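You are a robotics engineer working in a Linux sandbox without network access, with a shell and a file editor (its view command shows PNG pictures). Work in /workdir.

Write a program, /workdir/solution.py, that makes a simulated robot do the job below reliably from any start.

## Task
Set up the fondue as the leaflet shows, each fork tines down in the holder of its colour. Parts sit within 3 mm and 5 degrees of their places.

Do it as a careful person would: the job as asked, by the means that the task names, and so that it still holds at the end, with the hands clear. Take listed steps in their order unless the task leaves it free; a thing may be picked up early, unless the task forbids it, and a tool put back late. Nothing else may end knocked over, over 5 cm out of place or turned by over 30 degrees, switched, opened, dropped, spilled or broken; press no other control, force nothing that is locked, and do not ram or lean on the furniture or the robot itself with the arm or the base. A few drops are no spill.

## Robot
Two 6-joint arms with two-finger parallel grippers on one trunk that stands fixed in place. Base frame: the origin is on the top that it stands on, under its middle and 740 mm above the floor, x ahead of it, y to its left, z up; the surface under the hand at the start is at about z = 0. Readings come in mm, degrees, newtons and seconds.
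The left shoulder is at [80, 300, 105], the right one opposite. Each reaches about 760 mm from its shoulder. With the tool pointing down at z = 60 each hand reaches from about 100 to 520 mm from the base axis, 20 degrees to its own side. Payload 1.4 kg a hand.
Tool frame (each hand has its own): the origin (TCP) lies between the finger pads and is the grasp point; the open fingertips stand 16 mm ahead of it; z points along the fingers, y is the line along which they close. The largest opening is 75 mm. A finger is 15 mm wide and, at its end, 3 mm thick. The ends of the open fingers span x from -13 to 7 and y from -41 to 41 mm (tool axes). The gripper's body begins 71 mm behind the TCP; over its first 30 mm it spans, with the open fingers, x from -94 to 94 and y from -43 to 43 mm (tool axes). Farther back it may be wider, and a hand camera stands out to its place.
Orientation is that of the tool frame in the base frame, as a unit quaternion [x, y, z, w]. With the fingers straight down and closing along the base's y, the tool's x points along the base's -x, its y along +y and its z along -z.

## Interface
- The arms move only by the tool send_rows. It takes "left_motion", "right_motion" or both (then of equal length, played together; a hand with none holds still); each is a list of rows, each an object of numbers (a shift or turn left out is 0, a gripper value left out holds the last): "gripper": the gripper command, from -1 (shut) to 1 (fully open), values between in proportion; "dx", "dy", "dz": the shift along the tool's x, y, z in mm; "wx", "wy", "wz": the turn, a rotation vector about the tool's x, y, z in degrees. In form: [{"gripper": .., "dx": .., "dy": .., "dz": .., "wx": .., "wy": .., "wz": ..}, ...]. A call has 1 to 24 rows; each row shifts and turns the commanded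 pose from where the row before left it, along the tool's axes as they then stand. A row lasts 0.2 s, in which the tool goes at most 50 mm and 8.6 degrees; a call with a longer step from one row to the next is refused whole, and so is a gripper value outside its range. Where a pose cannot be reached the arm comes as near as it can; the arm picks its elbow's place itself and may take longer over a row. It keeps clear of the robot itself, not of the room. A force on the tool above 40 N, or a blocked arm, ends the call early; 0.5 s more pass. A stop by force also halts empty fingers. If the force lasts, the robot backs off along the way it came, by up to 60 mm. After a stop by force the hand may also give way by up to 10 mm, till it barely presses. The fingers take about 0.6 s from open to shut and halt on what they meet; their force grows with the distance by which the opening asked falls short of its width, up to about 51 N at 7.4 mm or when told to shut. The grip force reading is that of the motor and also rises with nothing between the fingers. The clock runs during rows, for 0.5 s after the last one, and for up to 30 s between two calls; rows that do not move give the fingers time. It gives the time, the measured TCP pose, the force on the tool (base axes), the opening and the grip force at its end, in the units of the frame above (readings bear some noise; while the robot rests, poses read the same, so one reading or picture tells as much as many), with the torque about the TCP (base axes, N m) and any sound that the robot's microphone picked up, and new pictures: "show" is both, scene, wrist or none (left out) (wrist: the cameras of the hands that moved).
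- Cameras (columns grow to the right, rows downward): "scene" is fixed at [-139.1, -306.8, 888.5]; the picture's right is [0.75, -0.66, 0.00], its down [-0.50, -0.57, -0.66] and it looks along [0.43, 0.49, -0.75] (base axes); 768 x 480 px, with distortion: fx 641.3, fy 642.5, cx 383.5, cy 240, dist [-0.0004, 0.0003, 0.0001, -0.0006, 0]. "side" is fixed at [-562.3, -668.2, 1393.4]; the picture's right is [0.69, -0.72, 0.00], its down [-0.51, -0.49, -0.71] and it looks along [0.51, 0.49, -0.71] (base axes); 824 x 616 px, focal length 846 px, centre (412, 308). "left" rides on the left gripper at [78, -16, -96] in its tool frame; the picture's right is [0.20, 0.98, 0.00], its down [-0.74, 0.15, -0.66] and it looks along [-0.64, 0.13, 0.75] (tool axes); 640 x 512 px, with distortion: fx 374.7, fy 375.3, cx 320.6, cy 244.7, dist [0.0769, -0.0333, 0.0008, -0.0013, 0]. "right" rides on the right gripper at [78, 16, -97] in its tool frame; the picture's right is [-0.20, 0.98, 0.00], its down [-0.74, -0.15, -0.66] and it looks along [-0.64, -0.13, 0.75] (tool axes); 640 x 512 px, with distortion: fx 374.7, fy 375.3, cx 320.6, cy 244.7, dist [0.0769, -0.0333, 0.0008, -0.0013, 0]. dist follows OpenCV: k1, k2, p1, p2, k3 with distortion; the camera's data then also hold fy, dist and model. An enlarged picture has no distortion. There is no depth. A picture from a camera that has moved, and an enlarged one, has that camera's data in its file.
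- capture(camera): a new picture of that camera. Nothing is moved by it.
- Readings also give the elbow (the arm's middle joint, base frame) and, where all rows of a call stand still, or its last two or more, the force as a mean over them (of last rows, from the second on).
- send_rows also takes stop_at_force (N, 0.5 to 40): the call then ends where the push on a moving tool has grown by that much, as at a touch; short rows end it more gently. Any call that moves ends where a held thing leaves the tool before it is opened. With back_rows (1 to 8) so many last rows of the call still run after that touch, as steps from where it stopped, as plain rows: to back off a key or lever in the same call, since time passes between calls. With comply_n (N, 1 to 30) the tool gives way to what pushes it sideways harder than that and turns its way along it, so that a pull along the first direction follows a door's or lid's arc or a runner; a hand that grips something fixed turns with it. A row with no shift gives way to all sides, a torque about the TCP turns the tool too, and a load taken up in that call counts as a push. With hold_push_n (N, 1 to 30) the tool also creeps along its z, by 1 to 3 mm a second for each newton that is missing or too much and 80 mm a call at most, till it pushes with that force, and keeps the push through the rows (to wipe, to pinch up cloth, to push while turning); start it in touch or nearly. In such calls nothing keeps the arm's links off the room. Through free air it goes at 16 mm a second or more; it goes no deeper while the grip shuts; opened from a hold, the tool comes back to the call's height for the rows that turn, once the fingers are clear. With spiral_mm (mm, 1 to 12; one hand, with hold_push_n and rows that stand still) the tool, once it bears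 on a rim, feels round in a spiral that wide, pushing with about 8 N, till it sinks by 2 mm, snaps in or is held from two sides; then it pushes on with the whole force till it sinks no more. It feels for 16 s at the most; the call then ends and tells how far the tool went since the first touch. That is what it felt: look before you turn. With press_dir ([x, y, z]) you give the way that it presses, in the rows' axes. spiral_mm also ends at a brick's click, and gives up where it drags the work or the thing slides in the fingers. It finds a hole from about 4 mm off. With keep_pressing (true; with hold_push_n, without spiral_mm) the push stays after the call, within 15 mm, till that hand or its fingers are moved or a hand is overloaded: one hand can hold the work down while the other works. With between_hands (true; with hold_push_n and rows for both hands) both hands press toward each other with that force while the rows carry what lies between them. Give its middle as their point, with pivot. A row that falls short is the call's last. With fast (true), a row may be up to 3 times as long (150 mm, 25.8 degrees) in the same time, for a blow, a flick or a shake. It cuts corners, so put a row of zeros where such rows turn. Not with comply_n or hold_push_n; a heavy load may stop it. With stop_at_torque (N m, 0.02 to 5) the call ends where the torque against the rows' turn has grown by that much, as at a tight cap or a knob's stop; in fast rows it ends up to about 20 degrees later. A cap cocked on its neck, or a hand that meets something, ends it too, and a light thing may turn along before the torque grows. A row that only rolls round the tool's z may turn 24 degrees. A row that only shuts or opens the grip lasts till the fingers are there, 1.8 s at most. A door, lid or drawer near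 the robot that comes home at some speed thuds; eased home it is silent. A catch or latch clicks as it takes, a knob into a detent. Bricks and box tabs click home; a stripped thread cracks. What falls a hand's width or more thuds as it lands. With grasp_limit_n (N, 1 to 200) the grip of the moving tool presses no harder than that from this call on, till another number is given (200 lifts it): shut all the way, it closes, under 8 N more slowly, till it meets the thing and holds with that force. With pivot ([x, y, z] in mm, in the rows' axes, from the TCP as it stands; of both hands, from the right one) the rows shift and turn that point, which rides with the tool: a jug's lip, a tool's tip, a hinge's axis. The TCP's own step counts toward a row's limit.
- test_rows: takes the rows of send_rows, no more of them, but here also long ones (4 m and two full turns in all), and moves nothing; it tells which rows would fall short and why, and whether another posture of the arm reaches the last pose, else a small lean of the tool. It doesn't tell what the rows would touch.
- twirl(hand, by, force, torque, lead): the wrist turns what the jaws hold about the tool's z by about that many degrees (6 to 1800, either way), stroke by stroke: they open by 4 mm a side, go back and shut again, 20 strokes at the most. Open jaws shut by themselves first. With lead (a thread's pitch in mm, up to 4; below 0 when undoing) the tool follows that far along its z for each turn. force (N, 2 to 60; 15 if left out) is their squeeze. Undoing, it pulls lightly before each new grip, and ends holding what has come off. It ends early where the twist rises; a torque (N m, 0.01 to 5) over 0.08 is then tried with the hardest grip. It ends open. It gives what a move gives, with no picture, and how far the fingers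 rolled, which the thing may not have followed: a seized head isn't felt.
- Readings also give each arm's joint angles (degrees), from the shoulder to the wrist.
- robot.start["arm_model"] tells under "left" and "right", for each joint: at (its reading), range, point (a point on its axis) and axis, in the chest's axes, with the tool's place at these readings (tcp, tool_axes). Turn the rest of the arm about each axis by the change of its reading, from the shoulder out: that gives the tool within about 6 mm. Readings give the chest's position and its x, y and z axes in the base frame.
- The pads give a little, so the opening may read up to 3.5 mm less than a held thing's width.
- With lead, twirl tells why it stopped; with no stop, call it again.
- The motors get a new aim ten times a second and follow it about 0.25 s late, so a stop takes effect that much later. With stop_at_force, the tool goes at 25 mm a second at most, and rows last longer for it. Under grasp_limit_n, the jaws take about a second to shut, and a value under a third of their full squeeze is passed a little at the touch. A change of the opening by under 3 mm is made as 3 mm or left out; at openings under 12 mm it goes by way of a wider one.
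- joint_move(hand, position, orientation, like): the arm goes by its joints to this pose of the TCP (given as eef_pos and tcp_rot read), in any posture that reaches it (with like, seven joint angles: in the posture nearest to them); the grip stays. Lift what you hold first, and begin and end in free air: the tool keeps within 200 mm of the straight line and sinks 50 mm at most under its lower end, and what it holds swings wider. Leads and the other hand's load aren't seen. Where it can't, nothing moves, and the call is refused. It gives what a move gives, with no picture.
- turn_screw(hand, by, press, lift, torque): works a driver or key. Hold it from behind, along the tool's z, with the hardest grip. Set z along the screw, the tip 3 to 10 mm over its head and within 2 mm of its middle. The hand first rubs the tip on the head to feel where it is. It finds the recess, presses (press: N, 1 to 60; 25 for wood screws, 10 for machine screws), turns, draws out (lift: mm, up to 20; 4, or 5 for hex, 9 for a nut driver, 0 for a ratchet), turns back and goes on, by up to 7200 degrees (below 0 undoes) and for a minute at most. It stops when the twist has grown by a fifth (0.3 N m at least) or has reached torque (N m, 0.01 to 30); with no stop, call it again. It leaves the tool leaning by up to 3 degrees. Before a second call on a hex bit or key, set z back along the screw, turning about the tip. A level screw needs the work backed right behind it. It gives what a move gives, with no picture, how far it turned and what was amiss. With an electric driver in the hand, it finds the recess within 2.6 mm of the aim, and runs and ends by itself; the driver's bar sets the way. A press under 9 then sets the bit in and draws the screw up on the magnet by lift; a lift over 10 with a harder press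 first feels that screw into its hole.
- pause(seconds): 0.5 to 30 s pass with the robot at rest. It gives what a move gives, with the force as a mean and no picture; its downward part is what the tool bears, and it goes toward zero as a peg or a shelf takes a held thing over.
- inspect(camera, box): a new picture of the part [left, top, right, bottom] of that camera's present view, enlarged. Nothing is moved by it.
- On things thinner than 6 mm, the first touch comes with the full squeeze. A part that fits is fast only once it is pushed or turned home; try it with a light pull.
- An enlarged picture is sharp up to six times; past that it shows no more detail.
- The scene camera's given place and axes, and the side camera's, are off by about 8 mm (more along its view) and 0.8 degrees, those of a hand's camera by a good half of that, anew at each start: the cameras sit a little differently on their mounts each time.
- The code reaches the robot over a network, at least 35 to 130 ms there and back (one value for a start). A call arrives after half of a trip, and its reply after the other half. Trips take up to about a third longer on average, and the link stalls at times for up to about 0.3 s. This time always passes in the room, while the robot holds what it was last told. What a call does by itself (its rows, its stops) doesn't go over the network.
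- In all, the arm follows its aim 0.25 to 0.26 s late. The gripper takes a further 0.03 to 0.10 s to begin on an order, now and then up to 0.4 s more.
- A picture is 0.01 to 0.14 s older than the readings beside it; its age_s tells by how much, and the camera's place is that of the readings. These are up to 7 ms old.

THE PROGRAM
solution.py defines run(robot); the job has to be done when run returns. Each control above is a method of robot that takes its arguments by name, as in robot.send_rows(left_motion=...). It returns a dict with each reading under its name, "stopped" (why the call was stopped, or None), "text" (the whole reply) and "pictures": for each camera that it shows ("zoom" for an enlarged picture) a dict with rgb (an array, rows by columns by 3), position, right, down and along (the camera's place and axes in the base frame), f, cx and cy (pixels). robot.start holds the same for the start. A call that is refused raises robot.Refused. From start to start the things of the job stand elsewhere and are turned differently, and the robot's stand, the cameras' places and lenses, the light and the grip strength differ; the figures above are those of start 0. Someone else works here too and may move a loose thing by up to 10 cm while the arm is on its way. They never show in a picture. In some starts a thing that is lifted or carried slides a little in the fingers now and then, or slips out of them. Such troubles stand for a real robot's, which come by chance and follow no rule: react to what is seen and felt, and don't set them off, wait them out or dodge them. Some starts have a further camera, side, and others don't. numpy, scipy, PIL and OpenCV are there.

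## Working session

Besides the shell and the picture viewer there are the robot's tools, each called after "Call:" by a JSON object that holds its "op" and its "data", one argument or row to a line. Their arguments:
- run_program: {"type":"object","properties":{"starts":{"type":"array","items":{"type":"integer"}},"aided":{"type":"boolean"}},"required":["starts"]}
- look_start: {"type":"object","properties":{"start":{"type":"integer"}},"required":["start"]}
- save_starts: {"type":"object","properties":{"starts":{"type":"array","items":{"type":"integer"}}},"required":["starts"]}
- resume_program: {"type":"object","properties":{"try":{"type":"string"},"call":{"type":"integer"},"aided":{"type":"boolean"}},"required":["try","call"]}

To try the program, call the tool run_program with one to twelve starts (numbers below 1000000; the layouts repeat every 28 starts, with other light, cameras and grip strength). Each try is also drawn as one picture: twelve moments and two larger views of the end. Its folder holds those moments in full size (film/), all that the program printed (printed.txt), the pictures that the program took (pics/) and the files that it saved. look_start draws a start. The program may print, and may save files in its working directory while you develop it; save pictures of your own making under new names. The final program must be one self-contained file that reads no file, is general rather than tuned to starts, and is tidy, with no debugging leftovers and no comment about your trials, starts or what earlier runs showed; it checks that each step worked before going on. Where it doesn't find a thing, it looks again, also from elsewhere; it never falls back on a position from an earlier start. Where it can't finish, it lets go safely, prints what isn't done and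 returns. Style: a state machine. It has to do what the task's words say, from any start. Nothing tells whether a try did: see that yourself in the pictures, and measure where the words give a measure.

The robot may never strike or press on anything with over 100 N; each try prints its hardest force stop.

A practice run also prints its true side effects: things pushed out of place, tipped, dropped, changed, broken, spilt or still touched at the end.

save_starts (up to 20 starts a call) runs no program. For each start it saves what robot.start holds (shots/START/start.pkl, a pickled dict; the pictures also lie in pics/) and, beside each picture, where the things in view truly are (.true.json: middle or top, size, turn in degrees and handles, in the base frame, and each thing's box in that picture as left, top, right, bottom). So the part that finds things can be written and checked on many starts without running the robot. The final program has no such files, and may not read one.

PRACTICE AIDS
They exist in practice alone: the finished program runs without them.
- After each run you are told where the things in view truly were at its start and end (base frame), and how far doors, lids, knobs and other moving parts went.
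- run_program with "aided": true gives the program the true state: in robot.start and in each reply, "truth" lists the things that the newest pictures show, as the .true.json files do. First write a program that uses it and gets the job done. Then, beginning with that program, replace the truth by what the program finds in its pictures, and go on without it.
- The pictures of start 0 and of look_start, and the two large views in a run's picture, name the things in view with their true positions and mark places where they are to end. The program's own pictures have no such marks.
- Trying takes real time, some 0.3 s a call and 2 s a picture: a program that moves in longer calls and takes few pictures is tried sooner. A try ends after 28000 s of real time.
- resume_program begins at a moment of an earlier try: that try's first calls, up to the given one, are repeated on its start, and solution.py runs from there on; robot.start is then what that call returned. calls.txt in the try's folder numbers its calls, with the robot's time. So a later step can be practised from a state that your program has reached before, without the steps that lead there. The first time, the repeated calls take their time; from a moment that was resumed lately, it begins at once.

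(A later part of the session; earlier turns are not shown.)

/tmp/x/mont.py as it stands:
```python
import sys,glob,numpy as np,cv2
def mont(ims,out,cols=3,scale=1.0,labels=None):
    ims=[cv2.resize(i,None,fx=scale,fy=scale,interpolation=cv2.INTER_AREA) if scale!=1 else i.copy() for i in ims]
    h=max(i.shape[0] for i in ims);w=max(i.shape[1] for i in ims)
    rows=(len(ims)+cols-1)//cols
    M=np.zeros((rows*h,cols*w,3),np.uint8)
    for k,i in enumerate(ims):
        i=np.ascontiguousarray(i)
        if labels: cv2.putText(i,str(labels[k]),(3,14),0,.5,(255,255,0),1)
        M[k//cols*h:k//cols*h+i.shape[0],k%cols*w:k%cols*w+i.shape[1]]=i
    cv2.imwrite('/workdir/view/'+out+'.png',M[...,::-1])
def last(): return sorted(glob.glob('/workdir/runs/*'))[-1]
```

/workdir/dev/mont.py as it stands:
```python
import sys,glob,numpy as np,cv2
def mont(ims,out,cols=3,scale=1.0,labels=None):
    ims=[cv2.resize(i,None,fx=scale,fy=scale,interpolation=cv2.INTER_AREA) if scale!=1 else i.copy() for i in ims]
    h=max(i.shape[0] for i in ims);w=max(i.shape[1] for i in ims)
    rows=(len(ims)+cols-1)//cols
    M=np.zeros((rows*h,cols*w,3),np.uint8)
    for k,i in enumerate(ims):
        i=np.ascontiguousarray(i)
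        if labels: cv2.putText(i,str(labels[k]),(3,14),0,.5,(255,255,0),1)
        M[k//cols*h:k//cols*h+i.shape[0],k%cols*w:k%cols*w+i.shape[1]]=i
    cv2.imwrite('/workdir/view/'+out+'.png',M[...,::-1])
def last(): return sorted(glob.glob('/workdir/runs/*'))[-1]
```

```bash
cd /workdir; cat dev/src/g_things.py dev/src/j_plan.py
```

```text
# ---------------------------------------------------------------- the things, their seats and the ways to hold them

# A grip is the tool's pose in the thing's frame. The fingers come and go along out, and overlap the thing by depth.
Grip = collections.namedtuple("Grip", "pose out depth width opening cost kind")
ROUND = 15          # the steps in which turns about a thing's own axis are tried
TURNS = np.arange(0, 360, ROUND)


def pinch(floor, tilt, contact=0):
    """The tool over a pinch along y: its fingertips reach down to floor and are centred so far above that."""
    return at(-contact * np.tan((21 - tilt) * RAD), 0, floor + 6 * abs(np.sin(tilt * RAD))) @ ry(180 - tilt) @ at(-1, 0, -16)


def upright_grips(shape, width, opening, floor, contact=0, offset=0, lean=0):
    """Grips from above, across the thing's middle or else on its wall, which lies offset from that and may lean."""
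    return [Grip(rz(yaw) @ at(0, side * offset, floor) @ rx(-side * lean) @ pinch(0, tilt, contact), UP,
                 shape.high[2] - floor, width, opening, 0.06 * abs(tilt - 12) * (2 if offset else 1), "top")
            for tilt in range(-10, 51, 10) for side in ((1, -1) if offset else (1,)) for yaw in TURNS]


def fork_grips(*higher):
    """Grips across a lying fork's handle (whose y points up), at its foot or so much higher, and along the handle from its end."""
    across = [Grip(up(104 + rise) @ rz(spin) @ rx(-90) @ rz(flip) @ pinch(-4.5, tilt), np.array([0, 1, 0]), 11, 12, 28,
                   0.04 * (abs(tilt) + abs(spin) + rise), "offer" if flip * (tilt - 10) < 0 and not rise else "across")
              for rise in (0, *higher) for flip in (90, -90) for tilt in (-15, 0, 15, 30) for spin in (-20, -10, 0, 10, 20)]
    along = [Grip(rz(yaw) @ pinch(122, tilt), UP, 35, 12, 34, 0.3 * (tilt - 12), "take") for tilt in (12, 16, 20, 26) for yaw in TURNS]
    return across + along


class Thing(Frame):
    """A part of the set. It looks the same again after a turn by period about its own axis."""

    on_table = resting = np.eye(4)                      # its poses on the bare table and in its seat
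    lying = [on_table]                                  # the poses in which it may be found
    sure = 0.6                                          # mm; the doubt that is borne about it against its support
    near = 4.0                                          # mm; how near to its place it has to stand before the fingers open
    creep = 0.0                                         # mm by which a soft wrist pushes it away from the arm in seating it
    allowed, limit = 0.8, 1.25                          # the share of the tolerances that it may seem to use, at first and at most
    FOUND = np.array([30, 30, 0.3, 0.2, 0.2, 20])       # the doubt about a pose that comes from a search
    FALLEN = np.array([30, 30, 12, 8, 8, 20])

    def __init__(self, name, shape, period, weight=0.0, grips=(), support=None, offset=None, depth=0.0):
        """Its seat lies at offset on its support, and it sinks into that by depth."""
        super().__init__(shape=shape)
        self.name, self.period, self.weight, self.grips = name, period, weight, grips
        self.support, self.offset, self.depth = support, offset, depth
        self.known, self.missing, self.fallen, self.placed = False, True, False, False
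        self.origin, self.ferried = None, 0         # where it was last picked up, and how often it was set down on the way
        self.tried = []                             # the tool's poses in the grips that have failed on it
        self.table_turns = np.arange(0, period, 4) if period > ROUND else np.zeros(1)

    @property
    def place(self):
        """Where it belongs on the slate."""
        return self.support.place + self.offset if self.support else np.zeros(3)

    def suits_ground(self, view, table, fit):
        """Whether a fit is borne out by what lies round it; all but slender things have edges enough to do without."""
        return True

    def fall(self):
        self.placed, self.missing, self.fallen = False, True, True

    def correct(self, step):
        if self.period == ROUND:
            axis = self.T[:3, 2]
            step = np.r_[step[:3], step[3:] - axis * (axis @ step[3:])]
        super().correct(step)


class Fork(Thing):
    on_table = up(6) @ rx(88) @ up(-120)
    lying = [up(17) @ rx(87) @ up(-120), on_table]      # the first is on the forks' rest
    resting = at(0, 2, 0) @ rx(-1.5)        # it leans least if its tines stand at the side to which it leans
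    sure, allowed = 1.1, 0.94
    SPINE, BERTH = np.outer(np.arange(55, 160, 11), UP), 10     # the axis above a holder, and the mm that hands keep from it
    FOUND = np.array([30, 30, 4, 1.5, 1.5, 20])
    PATCHES = [np.linspace((x, 0, low), (x, 0, high), 6)        # the handle, then what lies beside, before and behind it
               for x, low, high in ((0, 103, 151), (-10, 103, 151), (10, 103, 151), (-5, 55, 85), (5, 55, 85), (0, 165, 185))]

    def __init__(self, colour, slate):
        super().__init__(colour + " fork", fork_shape(colour), ROUND, 0.2, fork_grips(), slate, None, HOLDER_TOP - HOLDER_FLOOR)
        self.table_turns = np.arange(0, 360, 4)

    def suits_ground(self, view, table, fit):
        """Seen well from above, a handle differs from all round it, as a leaflet's margin does not; it lies low where the table is bare."""
        T, eye = fit.placed.world, view.world[:3, 3]
        facing = T @ rz(bearing(carry(inv(T), eye)) - 90)
        handle, *around = (view.colours(carry(facing, patch), fit.others) for patch in self.PATCHES)
        if len(handle) < 3 or unit(eye - carry(T, self.shape.middle))[2] < 0.45:
            return False
        ground = has_colour(np.vstack(around), table, "table")
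        bare, low = not view.dazzled and ground.sum() > 0.8 * len(ground), carry(fit.thing.world, 120 * UP)[2] < 11
        return bare == low and all(norm(np.log(np.median(patch, 0) / np.median(handle, 0))) > 0.13 for patch in around if len(patch) >= 3)

    def fall(self):
        super().fall()
        self.grips = fork_grips(20, 40)

    def correct(self, step):
        super().correct(step)
        if self.parent is None:
            self.face(UP)

    def face(self, direction):
        """Turns the frame about the fork's axis till its y is nearest to a direction in the parent's axes."""
        self.T = self.T @ rz(bearing(direction @ self.T[:3, :3]) - 90)


def fondue_set():
    """The slate, the stack in the leaflet's order, and the forks."""
    slate = Thing("slate", SLATE, 360)
    burner = Thing("burner", BURNER, ROUND, 1.5, upright_grips(BURNER, 56, 75, 9), slate, (SEAT, 0, SLATE_TOP), 6)
    ring = Thing("flame ring", FLAME_RING, 45, 0.5, upright_grips(FLAME_RING, 56, 75, 2.5), burner, (0, 0, 22.9), 8)
    stand = Thing("stand", STAND, 120, 2.8, upright_grips(STAND, 26, 46, 52, 10, 49), slate, (SEAT, 0, SLATE_TOP), 12)
    pot = Thing("pot", POT, 180, 4, upright_grips(POT, 5, 26, 36, 19, 49.9, 6.4), stand, (0, 0, 64), 7)
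    guard = Thing("splash guard", GUARD, ROUND, 1.3, upright_grips(GUARD, 68, 75, 17), pot, (0, 0, 49), 7)
    lid = Thing("lid", LID, ROUND, 0.7, upright_grips(LID, 22, 44, 14), guard, (0, 0, 18.7), 6)
    pot.near, lid.near = 1.1, 1.5           # these two have play in their seats
    pot.creep, pot.allowed, pot.limit = 0.6, 0.6, 0.92
    return slate, [burner, ring, stand, pot, guard, lid], [Fork(colour, slate) for colour in COLOURS]
# ---------------------------------------------------------------- choosing arms, grips, and places to pass things on

HOVER = 22          # how far clear of a thing the fingers stop for a first look, and a part over its seat
DETOUR = 12         # what a hand-over costs against other ways
FERRY = 36          # what it costs to set a thing down on the way
FUMBLE = 25         # what it costs to try a grip like one that has failed


def withdrawn(grip, distance):
    """The tool's pose in the thing's frame, so far back from a grip."""
    return at(*grip.out * distance) @ grip.pose


def grip_ends(grips):
    """The tool's poses in the thing's frame at these grips, and where the way to them begins."""
    return np.array([[withdrawn(grip, share * (grip.depth + HOVER)) for grip in grips] for share in (0, 1)])


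class Planner(Watch):
    def seat(self, thing):
        """A thing's pose on its support."""
        return pose(self.slate.world[:3, :3], carry(thing.support.world, thing.offset))

    def target(self, thing):
        """Where to put a thing: as near to its place on the slate as to that on its support."""
        return (self.seat(thing) + self.slate.world @ at(*thing.place)) / 2

    @staticmethod
    def strain(arm, poses):
        """How near an arm comes to its limits in going through the poses along the first axis."""
        leeway = arm.leeway(arm.angles(poses)).min(0)
        return np.where(leeway > (0.5 if arm.held else 3.5), 40 / leeway.clip(1), np.inf)

    def awkwardness(self, arm, poses, gap, obstacles):
        """The strain of these poses and how little room they leave; plans keep a margin that the grip, once taken, may use up."""
        costs = self.strain(arm, poses).ravel()
        for stage in poses.reshape(len(poses), -1, 4, 4):
            left = np.flatnonzero(np.isfinite(costs))
            for batch in np.array_split(left, len(left) // 300 + 1) if len(left) else ():
                room, from_clutter = self.clearance(arm, arm.angles(stage[batch]), gap, obstacles, floor=-1.5)
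                least = room.min(1).clip(-5)
                costs[batch] += np.where(least > (-2 if arm.held else 0.3), 5 * np.exp(-least / 1.5), np.inf)
                costs[batch] += 0.25 * np.exp(-room.clip(0) / 6).sum(1) + 0.02 * (20 - from_clutter).clip(0, 60).sum(1)
        return costs.reshape(poses.shape[1:-2])

    def fixed(self, without):
        return [*self.standing([without]), self.mast]

    def pick_costs(self, arm, thing, T, grips):
        obstacles = [*self.fixed(thing), Frame(T, shape=thing.shape)]
        return self.awkwardness(arm, T @ grip_ends(grips), max(grip.opening for grip in grips), obstacles) + [grip.cost for grip in grips]

    def put_costs(self, arm, thing, goals, grips, depth):
        """The cost of bringing a thing down to each goal (rows) with each grip (columns), and of leaving it there."""
        held, left = goals[:, None] @ grip_ends(grips)[:, None]
        gap = min(grips[0].width + 12, FULL_GAP)
        return self.awkwardness(arm, np.array([held, left, up(depth + HOVER) @ held]), gap, self.fixed(thing))

    def seat_costs(self, arm, thing, grips):
        return self.put_costs(arm, thing, self.seat(thing) @ rz(np.arange(0, 360, thing.period)), grips, thing.depth)

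    def best_taking(self, arm, thing):
        """The cost and the grip with which an arm would best take a fork from the other, to seat it."""
        grips = [grip for grip in thing.grips if grip.kind == "take"][::len(TURNS)]
        if not grips:
            return np.inf, None
        costs = self.seat_costs(arm, thing, grips).min(0) + [grip.cost for grip in grips]
        return DETOUR + costs.min(), grips[costs.argmin()]

    def finish_costs(self, arm, thing):
        """For each of a thing's grips, the cost of seating it once this arm holds it so."""
        passed_on = np.where([grip.kind == "offer" for grip in thing.grips], self.best_taking(self.other(arm), thing)[0], np.inf)
        return np.minimum(self.seat_costs(arm, thing, thing.grips).min(0), passed_on)

    def best_pick(self, thing, due, whim):
        """The arm and the grip (give or take a whim) to pick a thing up with: to seat it if it is due, else to set it down."""
        picks = np.array([self.pick_costs(arm, thing, thing.world, thing.grips) for arm in self.arms])
        if not np.isfinite(picks).any():
            thing.missing = thing.parent is None
            raise Setback(f"no hand can get at the {thing.name}")
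        picks += [FUMBLE * sum(apart(T, thing.world @ grip.pose, 60) < 20 for T in thing.tried) for grip in thing.grips]
        finishes = np.array([self.finish_costs(arm, thing) if due and np.isfinite(costs).any() else costs + np.inf
                             for arm, costs in zip(self.arms, picks)])
        for attempt in range(5):
            ferrying = FERRY * (1 + (attempt + thing.ferried) ** 3)
            costs = picks + finishes.clip(None, ferrying) + self.random.uniform(0, whim + 4 * attempt, picks.shape)
            i, k = np.unravel_index(costs.argmin(), costs.shape)
            if finishes[i, k] < np.inf or self.best_spot(self.arms[i], thing, thing.grips[k]) is not None:
                return self.arms[i], thing.grips[k]
            if attempt == 1:
                self.look_for_room()
        raise Setback(f"no free spot for the {thing.name}")

    @staticmethod
    def present_grip(arm):
        return arm.grip._replace(pose=inv(arm.held.T))

    def best_seating(self, arm, whim):
        """The turn (give or take a whim) with which an arm best seats what it holds, or None if it can't."""
        costs = self.seat_costs(arm, arm.held, [self.present_grip(arm)])[:, 0]
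        costs += self.random.uniform(0, whim, len(costs))
        return rz(costs.argmin() * arm.held.period) if np.isfinite(costs).any() else None

    def free_spots(self, thing):
        """Poses in which a thing would lie on bare table, and how much room each leaves round it."""
        bare = self.bare | (self.nearest(TABLE + (0, 0, 5), [Frame(thing.origin, shape=thing.shape)]) < 1)
        bare &= self.nearest(TABLE + (0, 0, 5), self.fixed(thing)) > 10
        poses = (pose(p=TABLE[bare])[:, None] @ rz(TURNS) @ thing.on_table).reshape(-1, 4, 4)
        outlines = carry(poses, thing.shape.surface[::5]) * (1, 1, 0)
        return poses, KDTree(TABLE[~bare]).query(outlines)[0].min(1)

    def best_spot(self, arm, thing, grip, passing_on=True):
        """Where an arm should set down a thing that it holds so, for one of the arms to seat it from there; or None."""
        poses, room = self.free_spots(thing)
        costs = self.strain(arm, poses @ grip_ends([grip])) + np.where(room > 22, 250 / room.clip(22, 70), np.inf)
        chosen = self.random.permutation(np.flatnonzero(np.isfinite(costs)))[:300]
        poses, costs, takers = poses[chosen], costs[chosen], []
        for taker in self.arms if passing_on else ():
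            finishes = self.finish_costs(taker, thing)
            if np.isfinite(finishes).any():
                takers.append((taker, [each for each, cost in zip(thing.grips, finishes) if cost < np.inf], finishes[finishes < np.inf]))
        hopes = costs + np.min([(self.strain(taker, poses[:, None] @ grip_ends(grips)[:, None]) + finishes).min(1)
                                for taker, grips, finishes in takers] or [0 * costs], 0)
        options = []
        for i in np.argsort(hopes)[:np.isfinite(hopes).sum()]:
            cost = costs[i] + self.put_costs(arm, thing, poses[i:i + 1], [grip], 0)[0, 0]
            if np.isfinite(cost) and takers:
                cost += min((self.pick_costs(taker, thing, poses[i], grips) + finishes).min() for taker, grips, finishes in takers)
            options += [(cost, i)] * bool(np.isfinite(cost))
            if len(options) == 10:
                break
        return poses[min(options)[1]] if options else None

    def best_meeting(self, giver, grip):
        """Joint angles at which one arm offers its fork, and the turn about it with which the other takes this grip."""
        taker, fork, count = self.other(giver), giver.held, 4000
        places = self.random.uniform((200, -120, 140), (460, 160, 340), (count, 3))
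        forks = pose(Rotation.from_quat(self.random.normal(size=(count, 4))).as_matrix(), places) @ up(-grip.pose[2, 3])
        gives = forks @ grip_ends([self.present_grip(giver)])
        costs = self.strain(giver, gives) + 0.01 * places[:, 2]
        forks, gives, costs = forks[costs < np.inf], gives[:, costs < np.inf], costs[costs < np.inf]
        takes = forks[:, None] @ rz(TURNS) @ grip_ends([grip])[:, None]
        hopes, options = costs[:, None] + self.strain(taker, takes), []
        for i in np.argsort(hopes.min(1))[:np.isfinite(hopes.min(1)).sum()]:
            q = giver.angles(gives[0, i])
            if min(room.min() for room in self.clearance(giver, q[None], giver.gap, self.fixed(fork), fork)) > 30:
                totals = costs[i] + self.awkwardness(taker, takes[:, i], grip.opening, [*self.fixed(fork), *giver.parts(q)])
                k = totals.argmin()
                if totals[k] < np.inf:
                    leaving = self.awkwardness(giver, gives[:, i:i + 1], giver.grip.opening, taker.parts(taker.angles(takes[0, i, k]), 12))
                    options += [(totals[k] + leaving[0], i, k)] * bool(leaving[0] < np.inf)
            if len(options) == 25:
                break
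        if not options:
            raise Setback(f"the hands can't meet with the {fork.name}")
        _, i, k = min(options)
        return giver.angles(gives[0, i]), grip._replace(pose=rz(TURNS[k]) @ grip.pose)
```

```bash
cd /workdir/dev; python - <<'E'
from mont import mont
import cv2,glob,os
d='/workdir/runs/031_start438/pics/'
fs=sorted(glob.glob(d+'*.png'),key=lambda f:int(os.path.basename(f).split('_')[0]))
fs=[f for f in fs if 825<=int(os.path.basename(f).split('_')[0])<=919]
print([os.path.basename(f) for f in fs])
ims=[cv2.imread(f)[...,::-1] for f in fs]
mont(ims,'a',4,0.7,[os.path.basename(f) for f in fs])
E
```

```text
['825_right.png', '832_right.png', '839_right.png', '854_right.png', '859_right.png', '865_zoom.png', '870_zoom.png', '875_zoom.png', '881_left.png', '885_right.png', '889_right.png', '894_left.png', '899_right.png', '903_right.png', '908_left.png', '914_left.png', '919_left.png']
```

View /workdir/view/a.png

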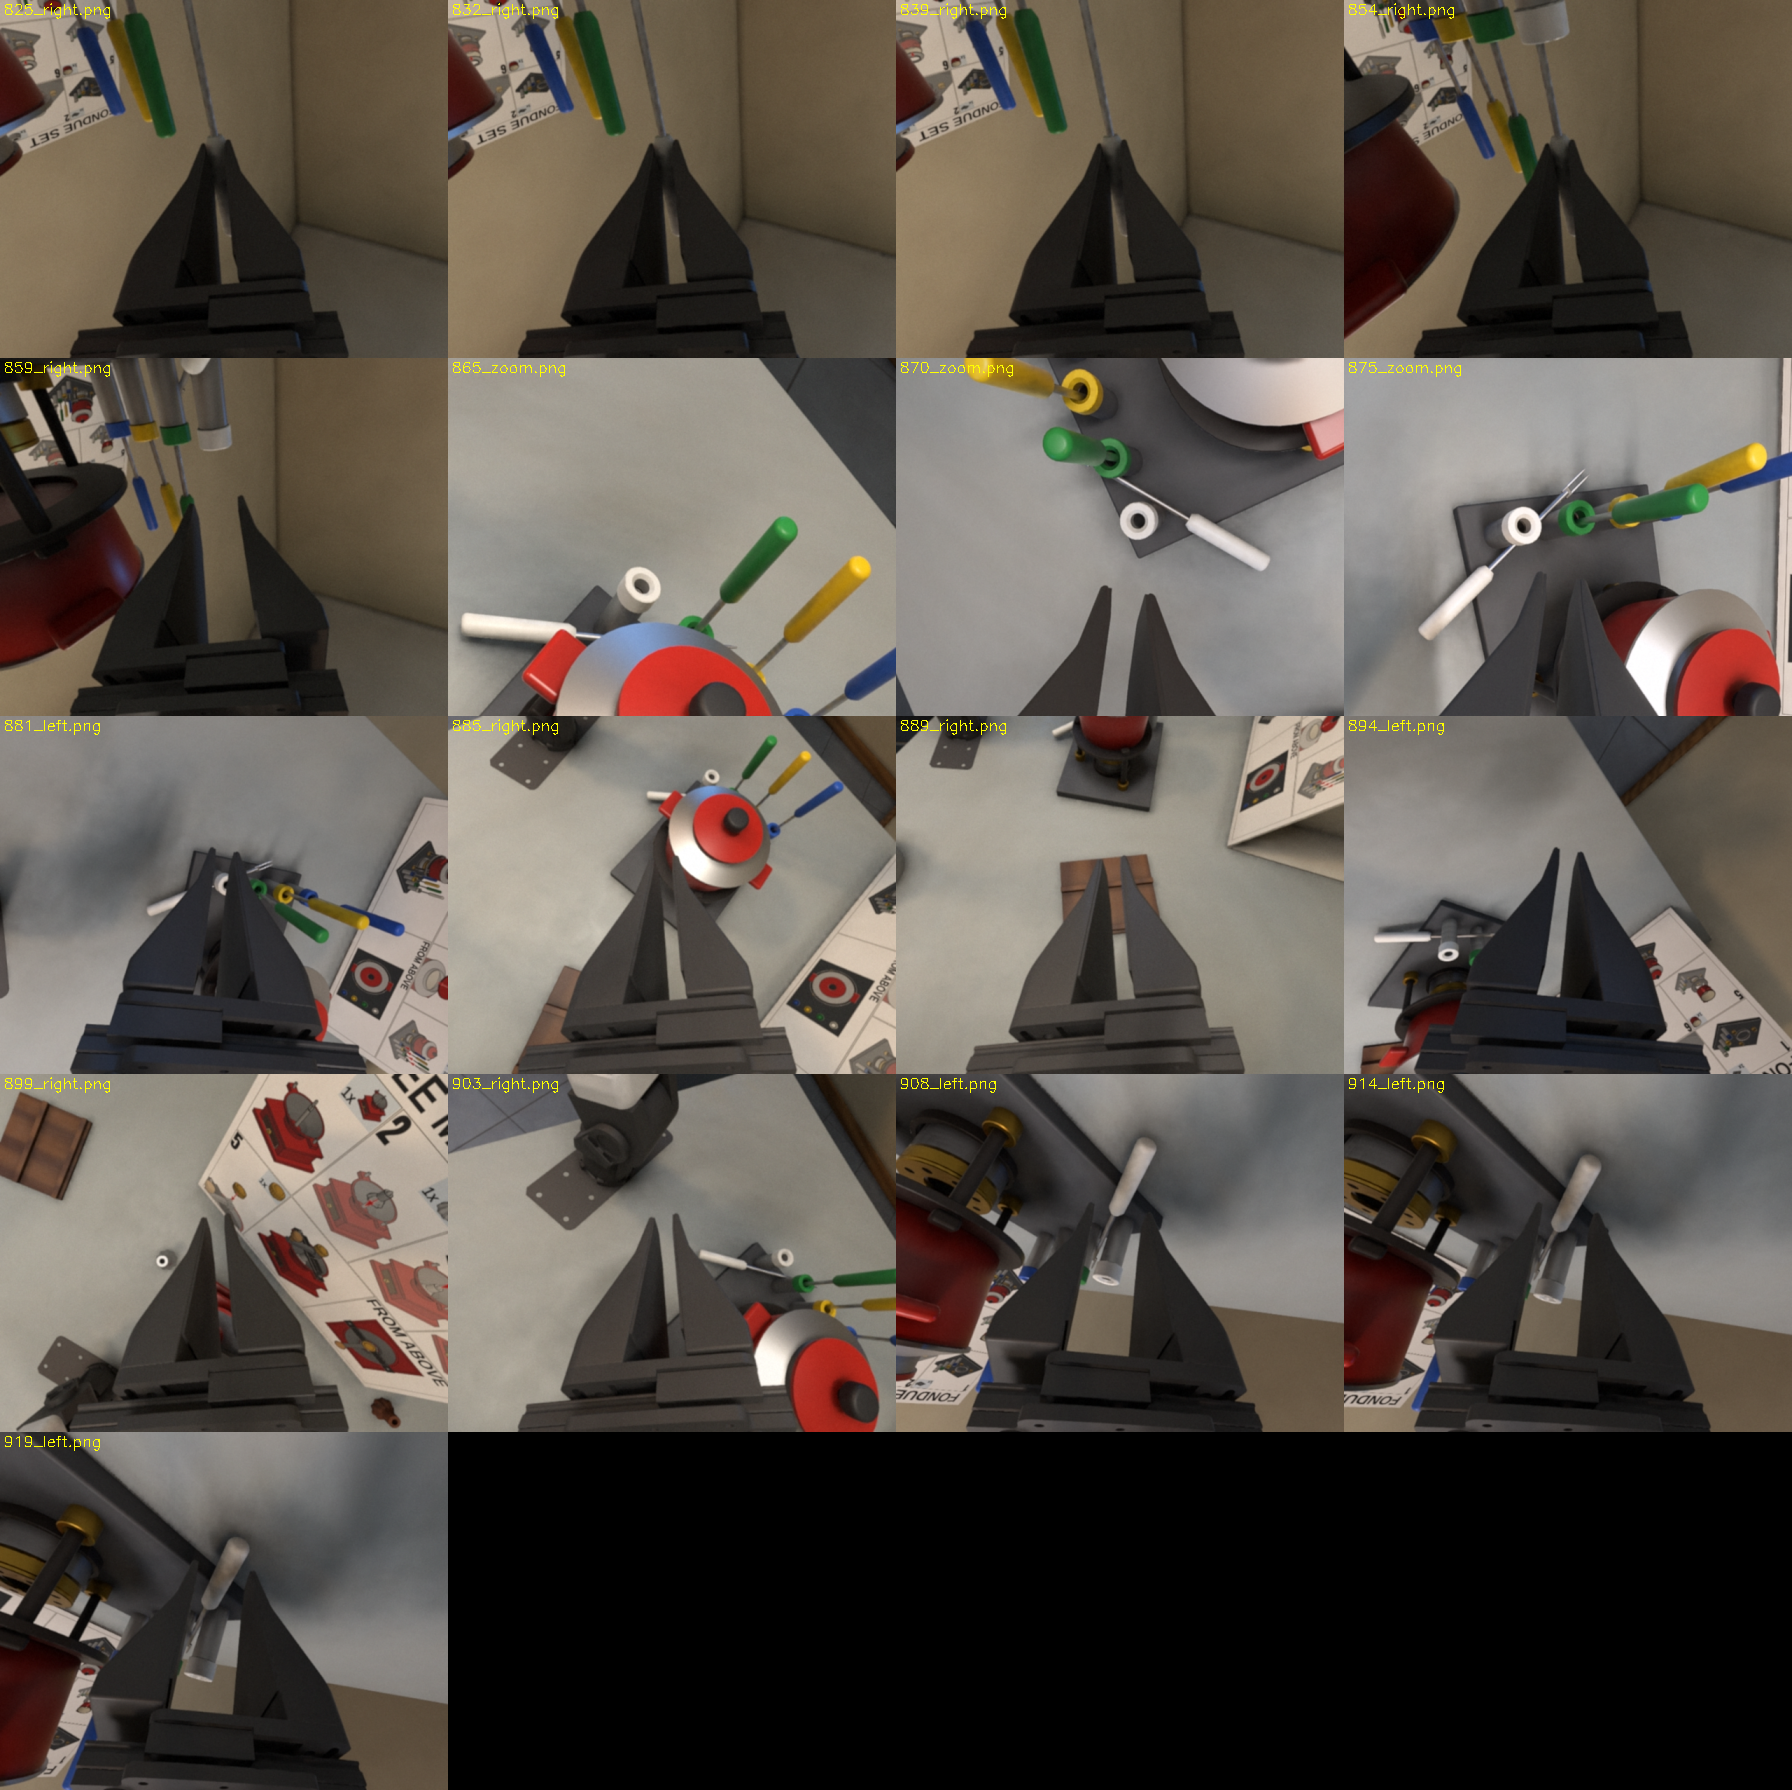

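```bash
cd /workdir/dev; python - <<'E'
from mont import mont
import cv2,glob,os
d='/workdir/runs/031_start438/pics/'
fs=sorted(glob.glob(d+'*.png'),key=lambda f:int(os.path.basename(f).split('_')[0]))
fs=[f for f in fs if 743<=int(os.path.basename(f).split('_')[0])<=825]
print([os.path.basename(f) for f in fs])
ims=[cv2.imread(f)[...,::-1] for f in fs]
mont(ims,'a',4,0.7,[os.path.basename(f) for f in fs])
E
cat /workdir/dev/src/h_room.py
```

```text
['743_left.png', '748_zoom.png', '749_left.png', '754_right.png', '760_right.png', '764_right.png', '773_right.png', '779_right.png', '784_right.png', '791_right.png', '798_right.png', '805_right.png', '820_right.png', '825_right.png']
# ---------------------------------------------------------------- the room: clearance, routes and places to look from

class Setback(Exception):
    """A step did not work out."""


def framed(cameras, spots, distance):
    """Which spots lie within distance and well inside the pictures of these hand cameras, clear of shut fingers."""
    local = carry(inv(cameras), spots)
    across, down = (local[..., i] / local[..., 2].clip(1) for i in (0, 1))
    return (np.abs(across) < 0.72) & (down > -0.54) & (down < np.minimum(1.2 * np.abs(across) - 0.22, 0.25)) & (norm(local) < distance)


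def shortest_way(lengths, risks, toll, patience):
    """A way from stop 0 to stop 1 with a small sum of lengths and tolls. The more tolls were asked, the more risks are shunned."""
    costs = np.full(lengths.shape, np.nan)
    while True:
        asked = np.isfinite(costs).sum() / 4 + np.isinf(costs).sum() / 2
        hopes = np.where(np.isnan(costs), lengths * (1 + asked * risks) if asked < patience else np.inf, costs)
        totals, before = dijkstra(hopes, indices=1, return_predecessors=True)
        if totals[0] == np.inf:
            return None
        way = [0]
        while way[-1] != 1:
            way.append(before[way[-1]])
        untried = [leg for leg in chain(way) if np.isnan(costs[leg])]
        if not untried:
            return way
        i, j = max(untried, key=lambda leg: hopes[leg])
        costs[i, j] = costs[j, i] = lengths[i, j] + toll(i, j)


class Room:
    LOW_CLUTTER, HIGH_CLUTTER = 170, 290      # how high things that are not part of the set may stand, near and far
    FLAT_CLUTTER = 13                         # how high the forks' rest is, which may lie wherever the table isn't bare
    SWEEP = np.array([9, 9, 8, 5, 4, 3])      # mm that the hand moves for each degree of each joint, at most
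    SCATTER = np.array([12, 10, 15, 15, 15, 25])
    OVERHANG = np.outer((150, 200), UP)       # the part of the upper arm's axis that may lean over something

    def __init__(self, robot):
        self.belief, self.arms = Belief(), []
        self.arms += [Arm(robot, self.belief, name, self.arms) for name in ("left", "right")]
        self.slate, self.stack, self.forks = fondue_set()
        self.things = [self.belief.add(thing, np.ones(6)) for thing in (self.slate, *self.stack, *self.forks)]
        self.mast = Frame(shape=MAST)
        self.bare_votes, self.under = np.zeros(len(TABLE)), np.zeros(len(TABLE), bool)
        self.openness = np.full(TABLE_SIZE, -60.0)
        self.finger_skin = fingers(0).skin(3, 0.2)
        self.link_skins = [shape.skin(40) for shape in LINKS]
        self.random = np.random.default_rng(0)

    @property
    def bare(self):
        return self.bare_votes > 0

    def other(self, arm):
        return self.arms[arm is self.arms[0]]

    def standing(self, without=()):
        return [thing for thing in self.things if thing.known and thing not in without]

    def obstacles(self, arm):
        return [*self.standing([arm.held]), self.mast, *self.other(arm).parts()]

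    def claim(self, things):
        """Maps the ground that is bare or under these things; something unknown may stand on the rest, if that is wide."""
        for thing in things:
            self.under |= KDTree(carry(thing.world, thing.shape.surface)[:, :2]).query(TABLE[:, :2])[0] < 14
        unknown = np.pad(~(self.bare | self.under).reshape(TABLE_SIZE), 3, constant_values=True)
        unknown = ndimage.binary_opening(unknown, np.ones((3, 3)))[3:-3, 3:-3]
        if not unknown.all():
            signed = ndimage.distance_transform_edt(~unknown) - ndimage.distance_transform_edt(unknown)
            self.openness = TABLE_STEP * (signed - np.sign(signed) / 2)

    @staticmethod
    def mapped(values, points, outside):
        """Reads a map of the table under these points."""
        cells = np.moveaxis((points - TABLE[0])[..., :2] / TABLE_STEP, -1, 0)
        return ndimage.map_coordinates(values.reshape(TABLE_SIZE), cells, float, order=1, cval=outside)

    def room_from_clutter(self, arm, points):
        """Distance of each point from where something unknown may stand."""
        reach = norm(points[..., :2] - arm.foot.world[:2, 3])
        height = np.clip(self.LOW_CLUTTER + 1.4 * (reach - 330), self.LOW_CLUTTER, self.HIGH_CLUTTER)
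        return np.maximum(points[..., 2] - height, self.mapped(self.openness, points, -60))

    @staticmethod
    def nearest(points, obstacles):
        """Distance of each point from the nearest of the obstacles."""
        room, flat = np.full(points.shape[:-1], 45.0), points.reshape(-1, 3)
        low, high = flat.min(0), flat.max(0)
        for obstacle in obstacles:
            T, within = obstacle.world, 45 + obstacle.berth
            middle = carry(T, obstacle.shape.middle)
            if norm(middle - middle.clip(low, high)) < obstacle.shape.radius + within:
                room = np.minimum(room, obstacle.shape.distance(carry(inv(T), flat), within).reshape(room.shape) - obstacle.berth)
        return room

    @staticmethod
    def padding(points):
        """The extra room that points in a tool's frame need, as its turn is never quite right."""
        return 0.07 * (norm(points[..., [0, 2]]) - 25).clip(0, 160)

    def clearance(self, arm, q, gap, obstacles, load=None, floor=0):
        """The room round each point of an arm, its hand and its load at these joint angles: from what is known, and from clutter."""
        poses = [arm.foot.world @ T for T in link_poses(q)]
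        points = np.vstack([self.finger_skin + np.outer(np.sign(self.finger_skin[:, 1] + 1e-9), (0, gap / 2, 0)), arm.body_skin])
        pads = self.padding(points)
        if load:
            points, pads = np.vstack([points, carry(load.T, load.shape.surface)]), np.r_[pads, np.zeros(len(load.shape.surface))]
        points = carry(poses[6], points)
        own = np.minimum(*(LINKS[i].distance(carry(inv(poses[i]), points)) for i in (0, 1)))
        floor = np.maximum(floor, np.where(pads > 4, self.FLAT_CLUTTER * self.mapped(~self.bare, points, 1), floor))
        upper_arm, *links = (carry(poses[i], self.link_skins[i]) for i in (1, 2, 3, 4))
        room = np.minimum(np.minimum(points[..., 2] - floor, own), self.nearest(points, obstacles)) - pads
        ahead = (inv(poses[0]) @ poses[5])[:, 0, 3]     # the robot can't steer its wrist across the shoulder's axis
        room = np.c_[room, self.nearest(np.concatenate([upper_arm, *links], 1), obstacles) - 10, ahead - 40]
        for fork in obstacles:
            if fork in self.forks and fork.parent is self.slate:
                spine = carry(inv(poses[6]) @ fork.world, Fork.SPINE)
                distances = [shape.distance(spine, 65) for shape in (fingers(0), fingers(round(gap)), *arm.body)]
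                room = np.c_[room, (np.min(distances, 0) - self.padding(spine)).min(1) - Fork.BERTH]
        return room, self.room_from_clutter(arm, np.concatenate([points, *links, carry(poses[1], self.OVERHANG)], 1))

    def room_to_move(self, arm, q):
        return [room.min(1) for room in self.clearance(arm, q, arm.gap, self.obstacles(arm), arm.held, 15)]

    @staticmethod
    def raised(arm, q, level, pull=0):
        """Joint angles that bring the tool up to a level and so far back, unturned if the arm can do that."""
        T = link_poses(q)[6]
        rise = max(level - T[2, 3], 0)
        straight = joint_angles(at(-pull, 0, rise) @ T)
        return straight if arm.leeway(straight) > 2 else q - (0, rise / norm(T[:2, 3]) / RAD, 0, 0, 0, 0)

    def likely_stops(self, arm, ends, count):
        """Joint angles at random near the straight way between two ends: with the tool shifted, or with each joint off it."""
        shares, spreads = self.random.uniform(-0.3, 1.3, (count, 1)).clip(0, 1), self.random.uniform(0.1, 2, (count, 1))
        q = ends[0] + shares * (ends[1] - ends[0])
        T = link_poses(q)[6]
        shifts = spreads * self.random.normal((-20, 0, 25), (50, 50, 20), (count, 3))
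        shifted = joint_angles(pose(p=T[:, :3, 3] + shifts) @ rz(self.random.normal(0, 12, count)) @ pose(T[:, :3, :3]))
        q = np.vstack([shifted, (q + spreads * self.random.normal((0, -15, 0, 0, 0, 0), self.SCATTER, (count, 6)))[::2]])
        return q[arm.leeway(q) > 2]

    def burden(self, arm, T):
        """How much longer a way counts at these poses of the tool against the foot: a load is best carried low and upright."""
        lean = angle_between((T @ arm.held.T)[..., :3, 2], UP) if arm.held in self.stack else 0
        return 1 + bool(arm.held) * ((T[..., 2, 3] + arm.foot.T[2, 3]) / 170) ** 2 + lean / 15

    def route(self, arm, goal):
        """Joint angles to pass through on the shortest clear way to the goal, found in a map of likely stops."""
        ends = np.array([arm.aimed(), goal])
        hands, spare = link_poses(ends)[6][:, :3, 3], np.array(self.room_to_move(arm, ends))

        def tolls(q):
            """What it costs to pass at these angles: near its ends a way may be about as tight as they are."""
            away = norm(link_poses(q)[6][:, None, :3, 3] - hands)
            wanted = np.minimum((spare[:, None] - 1.5 + 0.12 * away).min(2), 22)
            lack, exposure = (wanted - self.room_to_move(arm, q)).clip(0)
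            return np.where(lack > 0.4 * wanted[0].clip(0), np.inf, 6 * lack + exposure + 0.1 * exposure ** 2)

        def toll(a, b):
            path, total = np.linspace(a, b, int(np.abs(b - a) @ self.SWEEP / 16) + 4)[1:-1], 0
            for part in (path[1::2], path[::2]):
                total += tolls(part).sum() if total < np.inf else 0
            return total

        if arm.leeway(goal) < 0:
            raise Setback(f"the {arm.name} arm can't reach that far")
        if toll(*ends) < 3:
            return [goal]
        highs = np.array([[self.raised(arm, q, max(hand[2] + rise, hands[:, 2].max() + rise - 60), pull) for q, hand in zip(ends, hands)]
                          for rise in (20, 45, 80, 130, 200) for pull in (0, 60, 120, 180)])
        stops = np.vstack([ends, *highs, highs.mean(1)])
        for count in (160, 400):
            stops = np.vstack([stops, self.likely_stops(arm, ends, count)])
            stops = stops[np.r_[True, True, tolls(stops[2:]) < 3]]
            halfway = link_poses((stops[:, None] + stops) / 2)[6]
            burdens = self.burden(arm, link_poses(stops)[6])
            lengths = norm((stops[:, None] - stops) * self.SWEEP) / 16 * (burdens[:, None] + burdens + 4 * self.burden(arm, halfway)) / 6
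            midway = (arm.foot.world @ halfway @ (arm.held.T if arm.held else np.eye(4)))[..., :3, 3]
            risks = 0.9 * np.exp(-midway[..., 2] / 70 - self.room_from_clutter(arm, midway).clip(0, 150) / 60)
            way = shortest_way(lengths + 4, risks, lambda i, j: toll(stops[i], stops[j]), count)
            if way:
                return list(stops[way[1:]])
        raise Setback(f"no clear way for the {arm.name} arm")

    def go(self, arm, goal):
        arm.swing(self.route(arm, goal), 0.5 if arm.held else 0.9)

    def park(self, arm):
        goal = np.array([10 * arm.side, -25, 85, 75, 0, 0])
        if np.abs(arm.aimed() - goal).max() > 5:
            self.go(arm, goal)

    def outlooks(self, arm, aims, distances, slant):
        """Joint angles and poses at random from which a hand's camera looks at these aims, leaning by up to slant."""
        count, random = len(aims), self.random
        cameras = (pose(p=aims) @ rz(random.uniform(0, 360, count)) @ ry(180 - random.uniform(0, slant, count))
                   @ up(-random.uniform(*distances, count)) @ rz(random.uniform(0, 360, count)) @ rx(-random.uniform(8, 24, count)))
        q = arm.angles(cameras @ inv(arm.camera.T))
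        reachable = arm.leeway(q) > 4
        return q[reachable], cameras[reachable]

    @staticmethod
    def effort(arm, q):
        """What counts against a look from these joint angles: the way there, and a camera that shows little."""
        return 0.001 * np.abs(q - arm.tool.q) @ (1, 1, 1, 0.5, 0.5, 0.3) + 0.5 * arm.dazzled

    def roomy(self, arm, q):
        return np.minimum(*self.room_to_move(arm, q)) > 22

    def vantage(self, arm, spots, weights, liking):
        """Joint angles from which the hand's camera sees most of these spots on the table, and how much that is worth."""
        q, cameras = self.outlooks(arm, spots[self.random.choice(len(spots), 6000, p=weights / weights.sum())], (300, 475), 45)
        eyes = cameras[:, :3, 3]
        worths = framed(cameras, spots, 600) * unit(eyes[:, None] - spots)[..., 2].clip(0) * weights
        factor = liking(eyes) * (1 - self.effort(arm, q))
        order, best, screens = np.argsort(-worths.sum(1) * factor), (None, 0.0), self.obstacles(arm)
        for batch in np.array_split(order, len(order) // 50 + 1):
            if not len(batch) or worths[batch[0]].sum() * factor[batch[0]] <= 1.1 * best[1]:
                break
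            for i in batch[self.roomy(arm, q[batch])]:
                worth = worths[i] @ in_sight(spots, eyes[i], screens) * factor[i]
                best = (q[i], worth) if worth > best[1] else best
        return best
```

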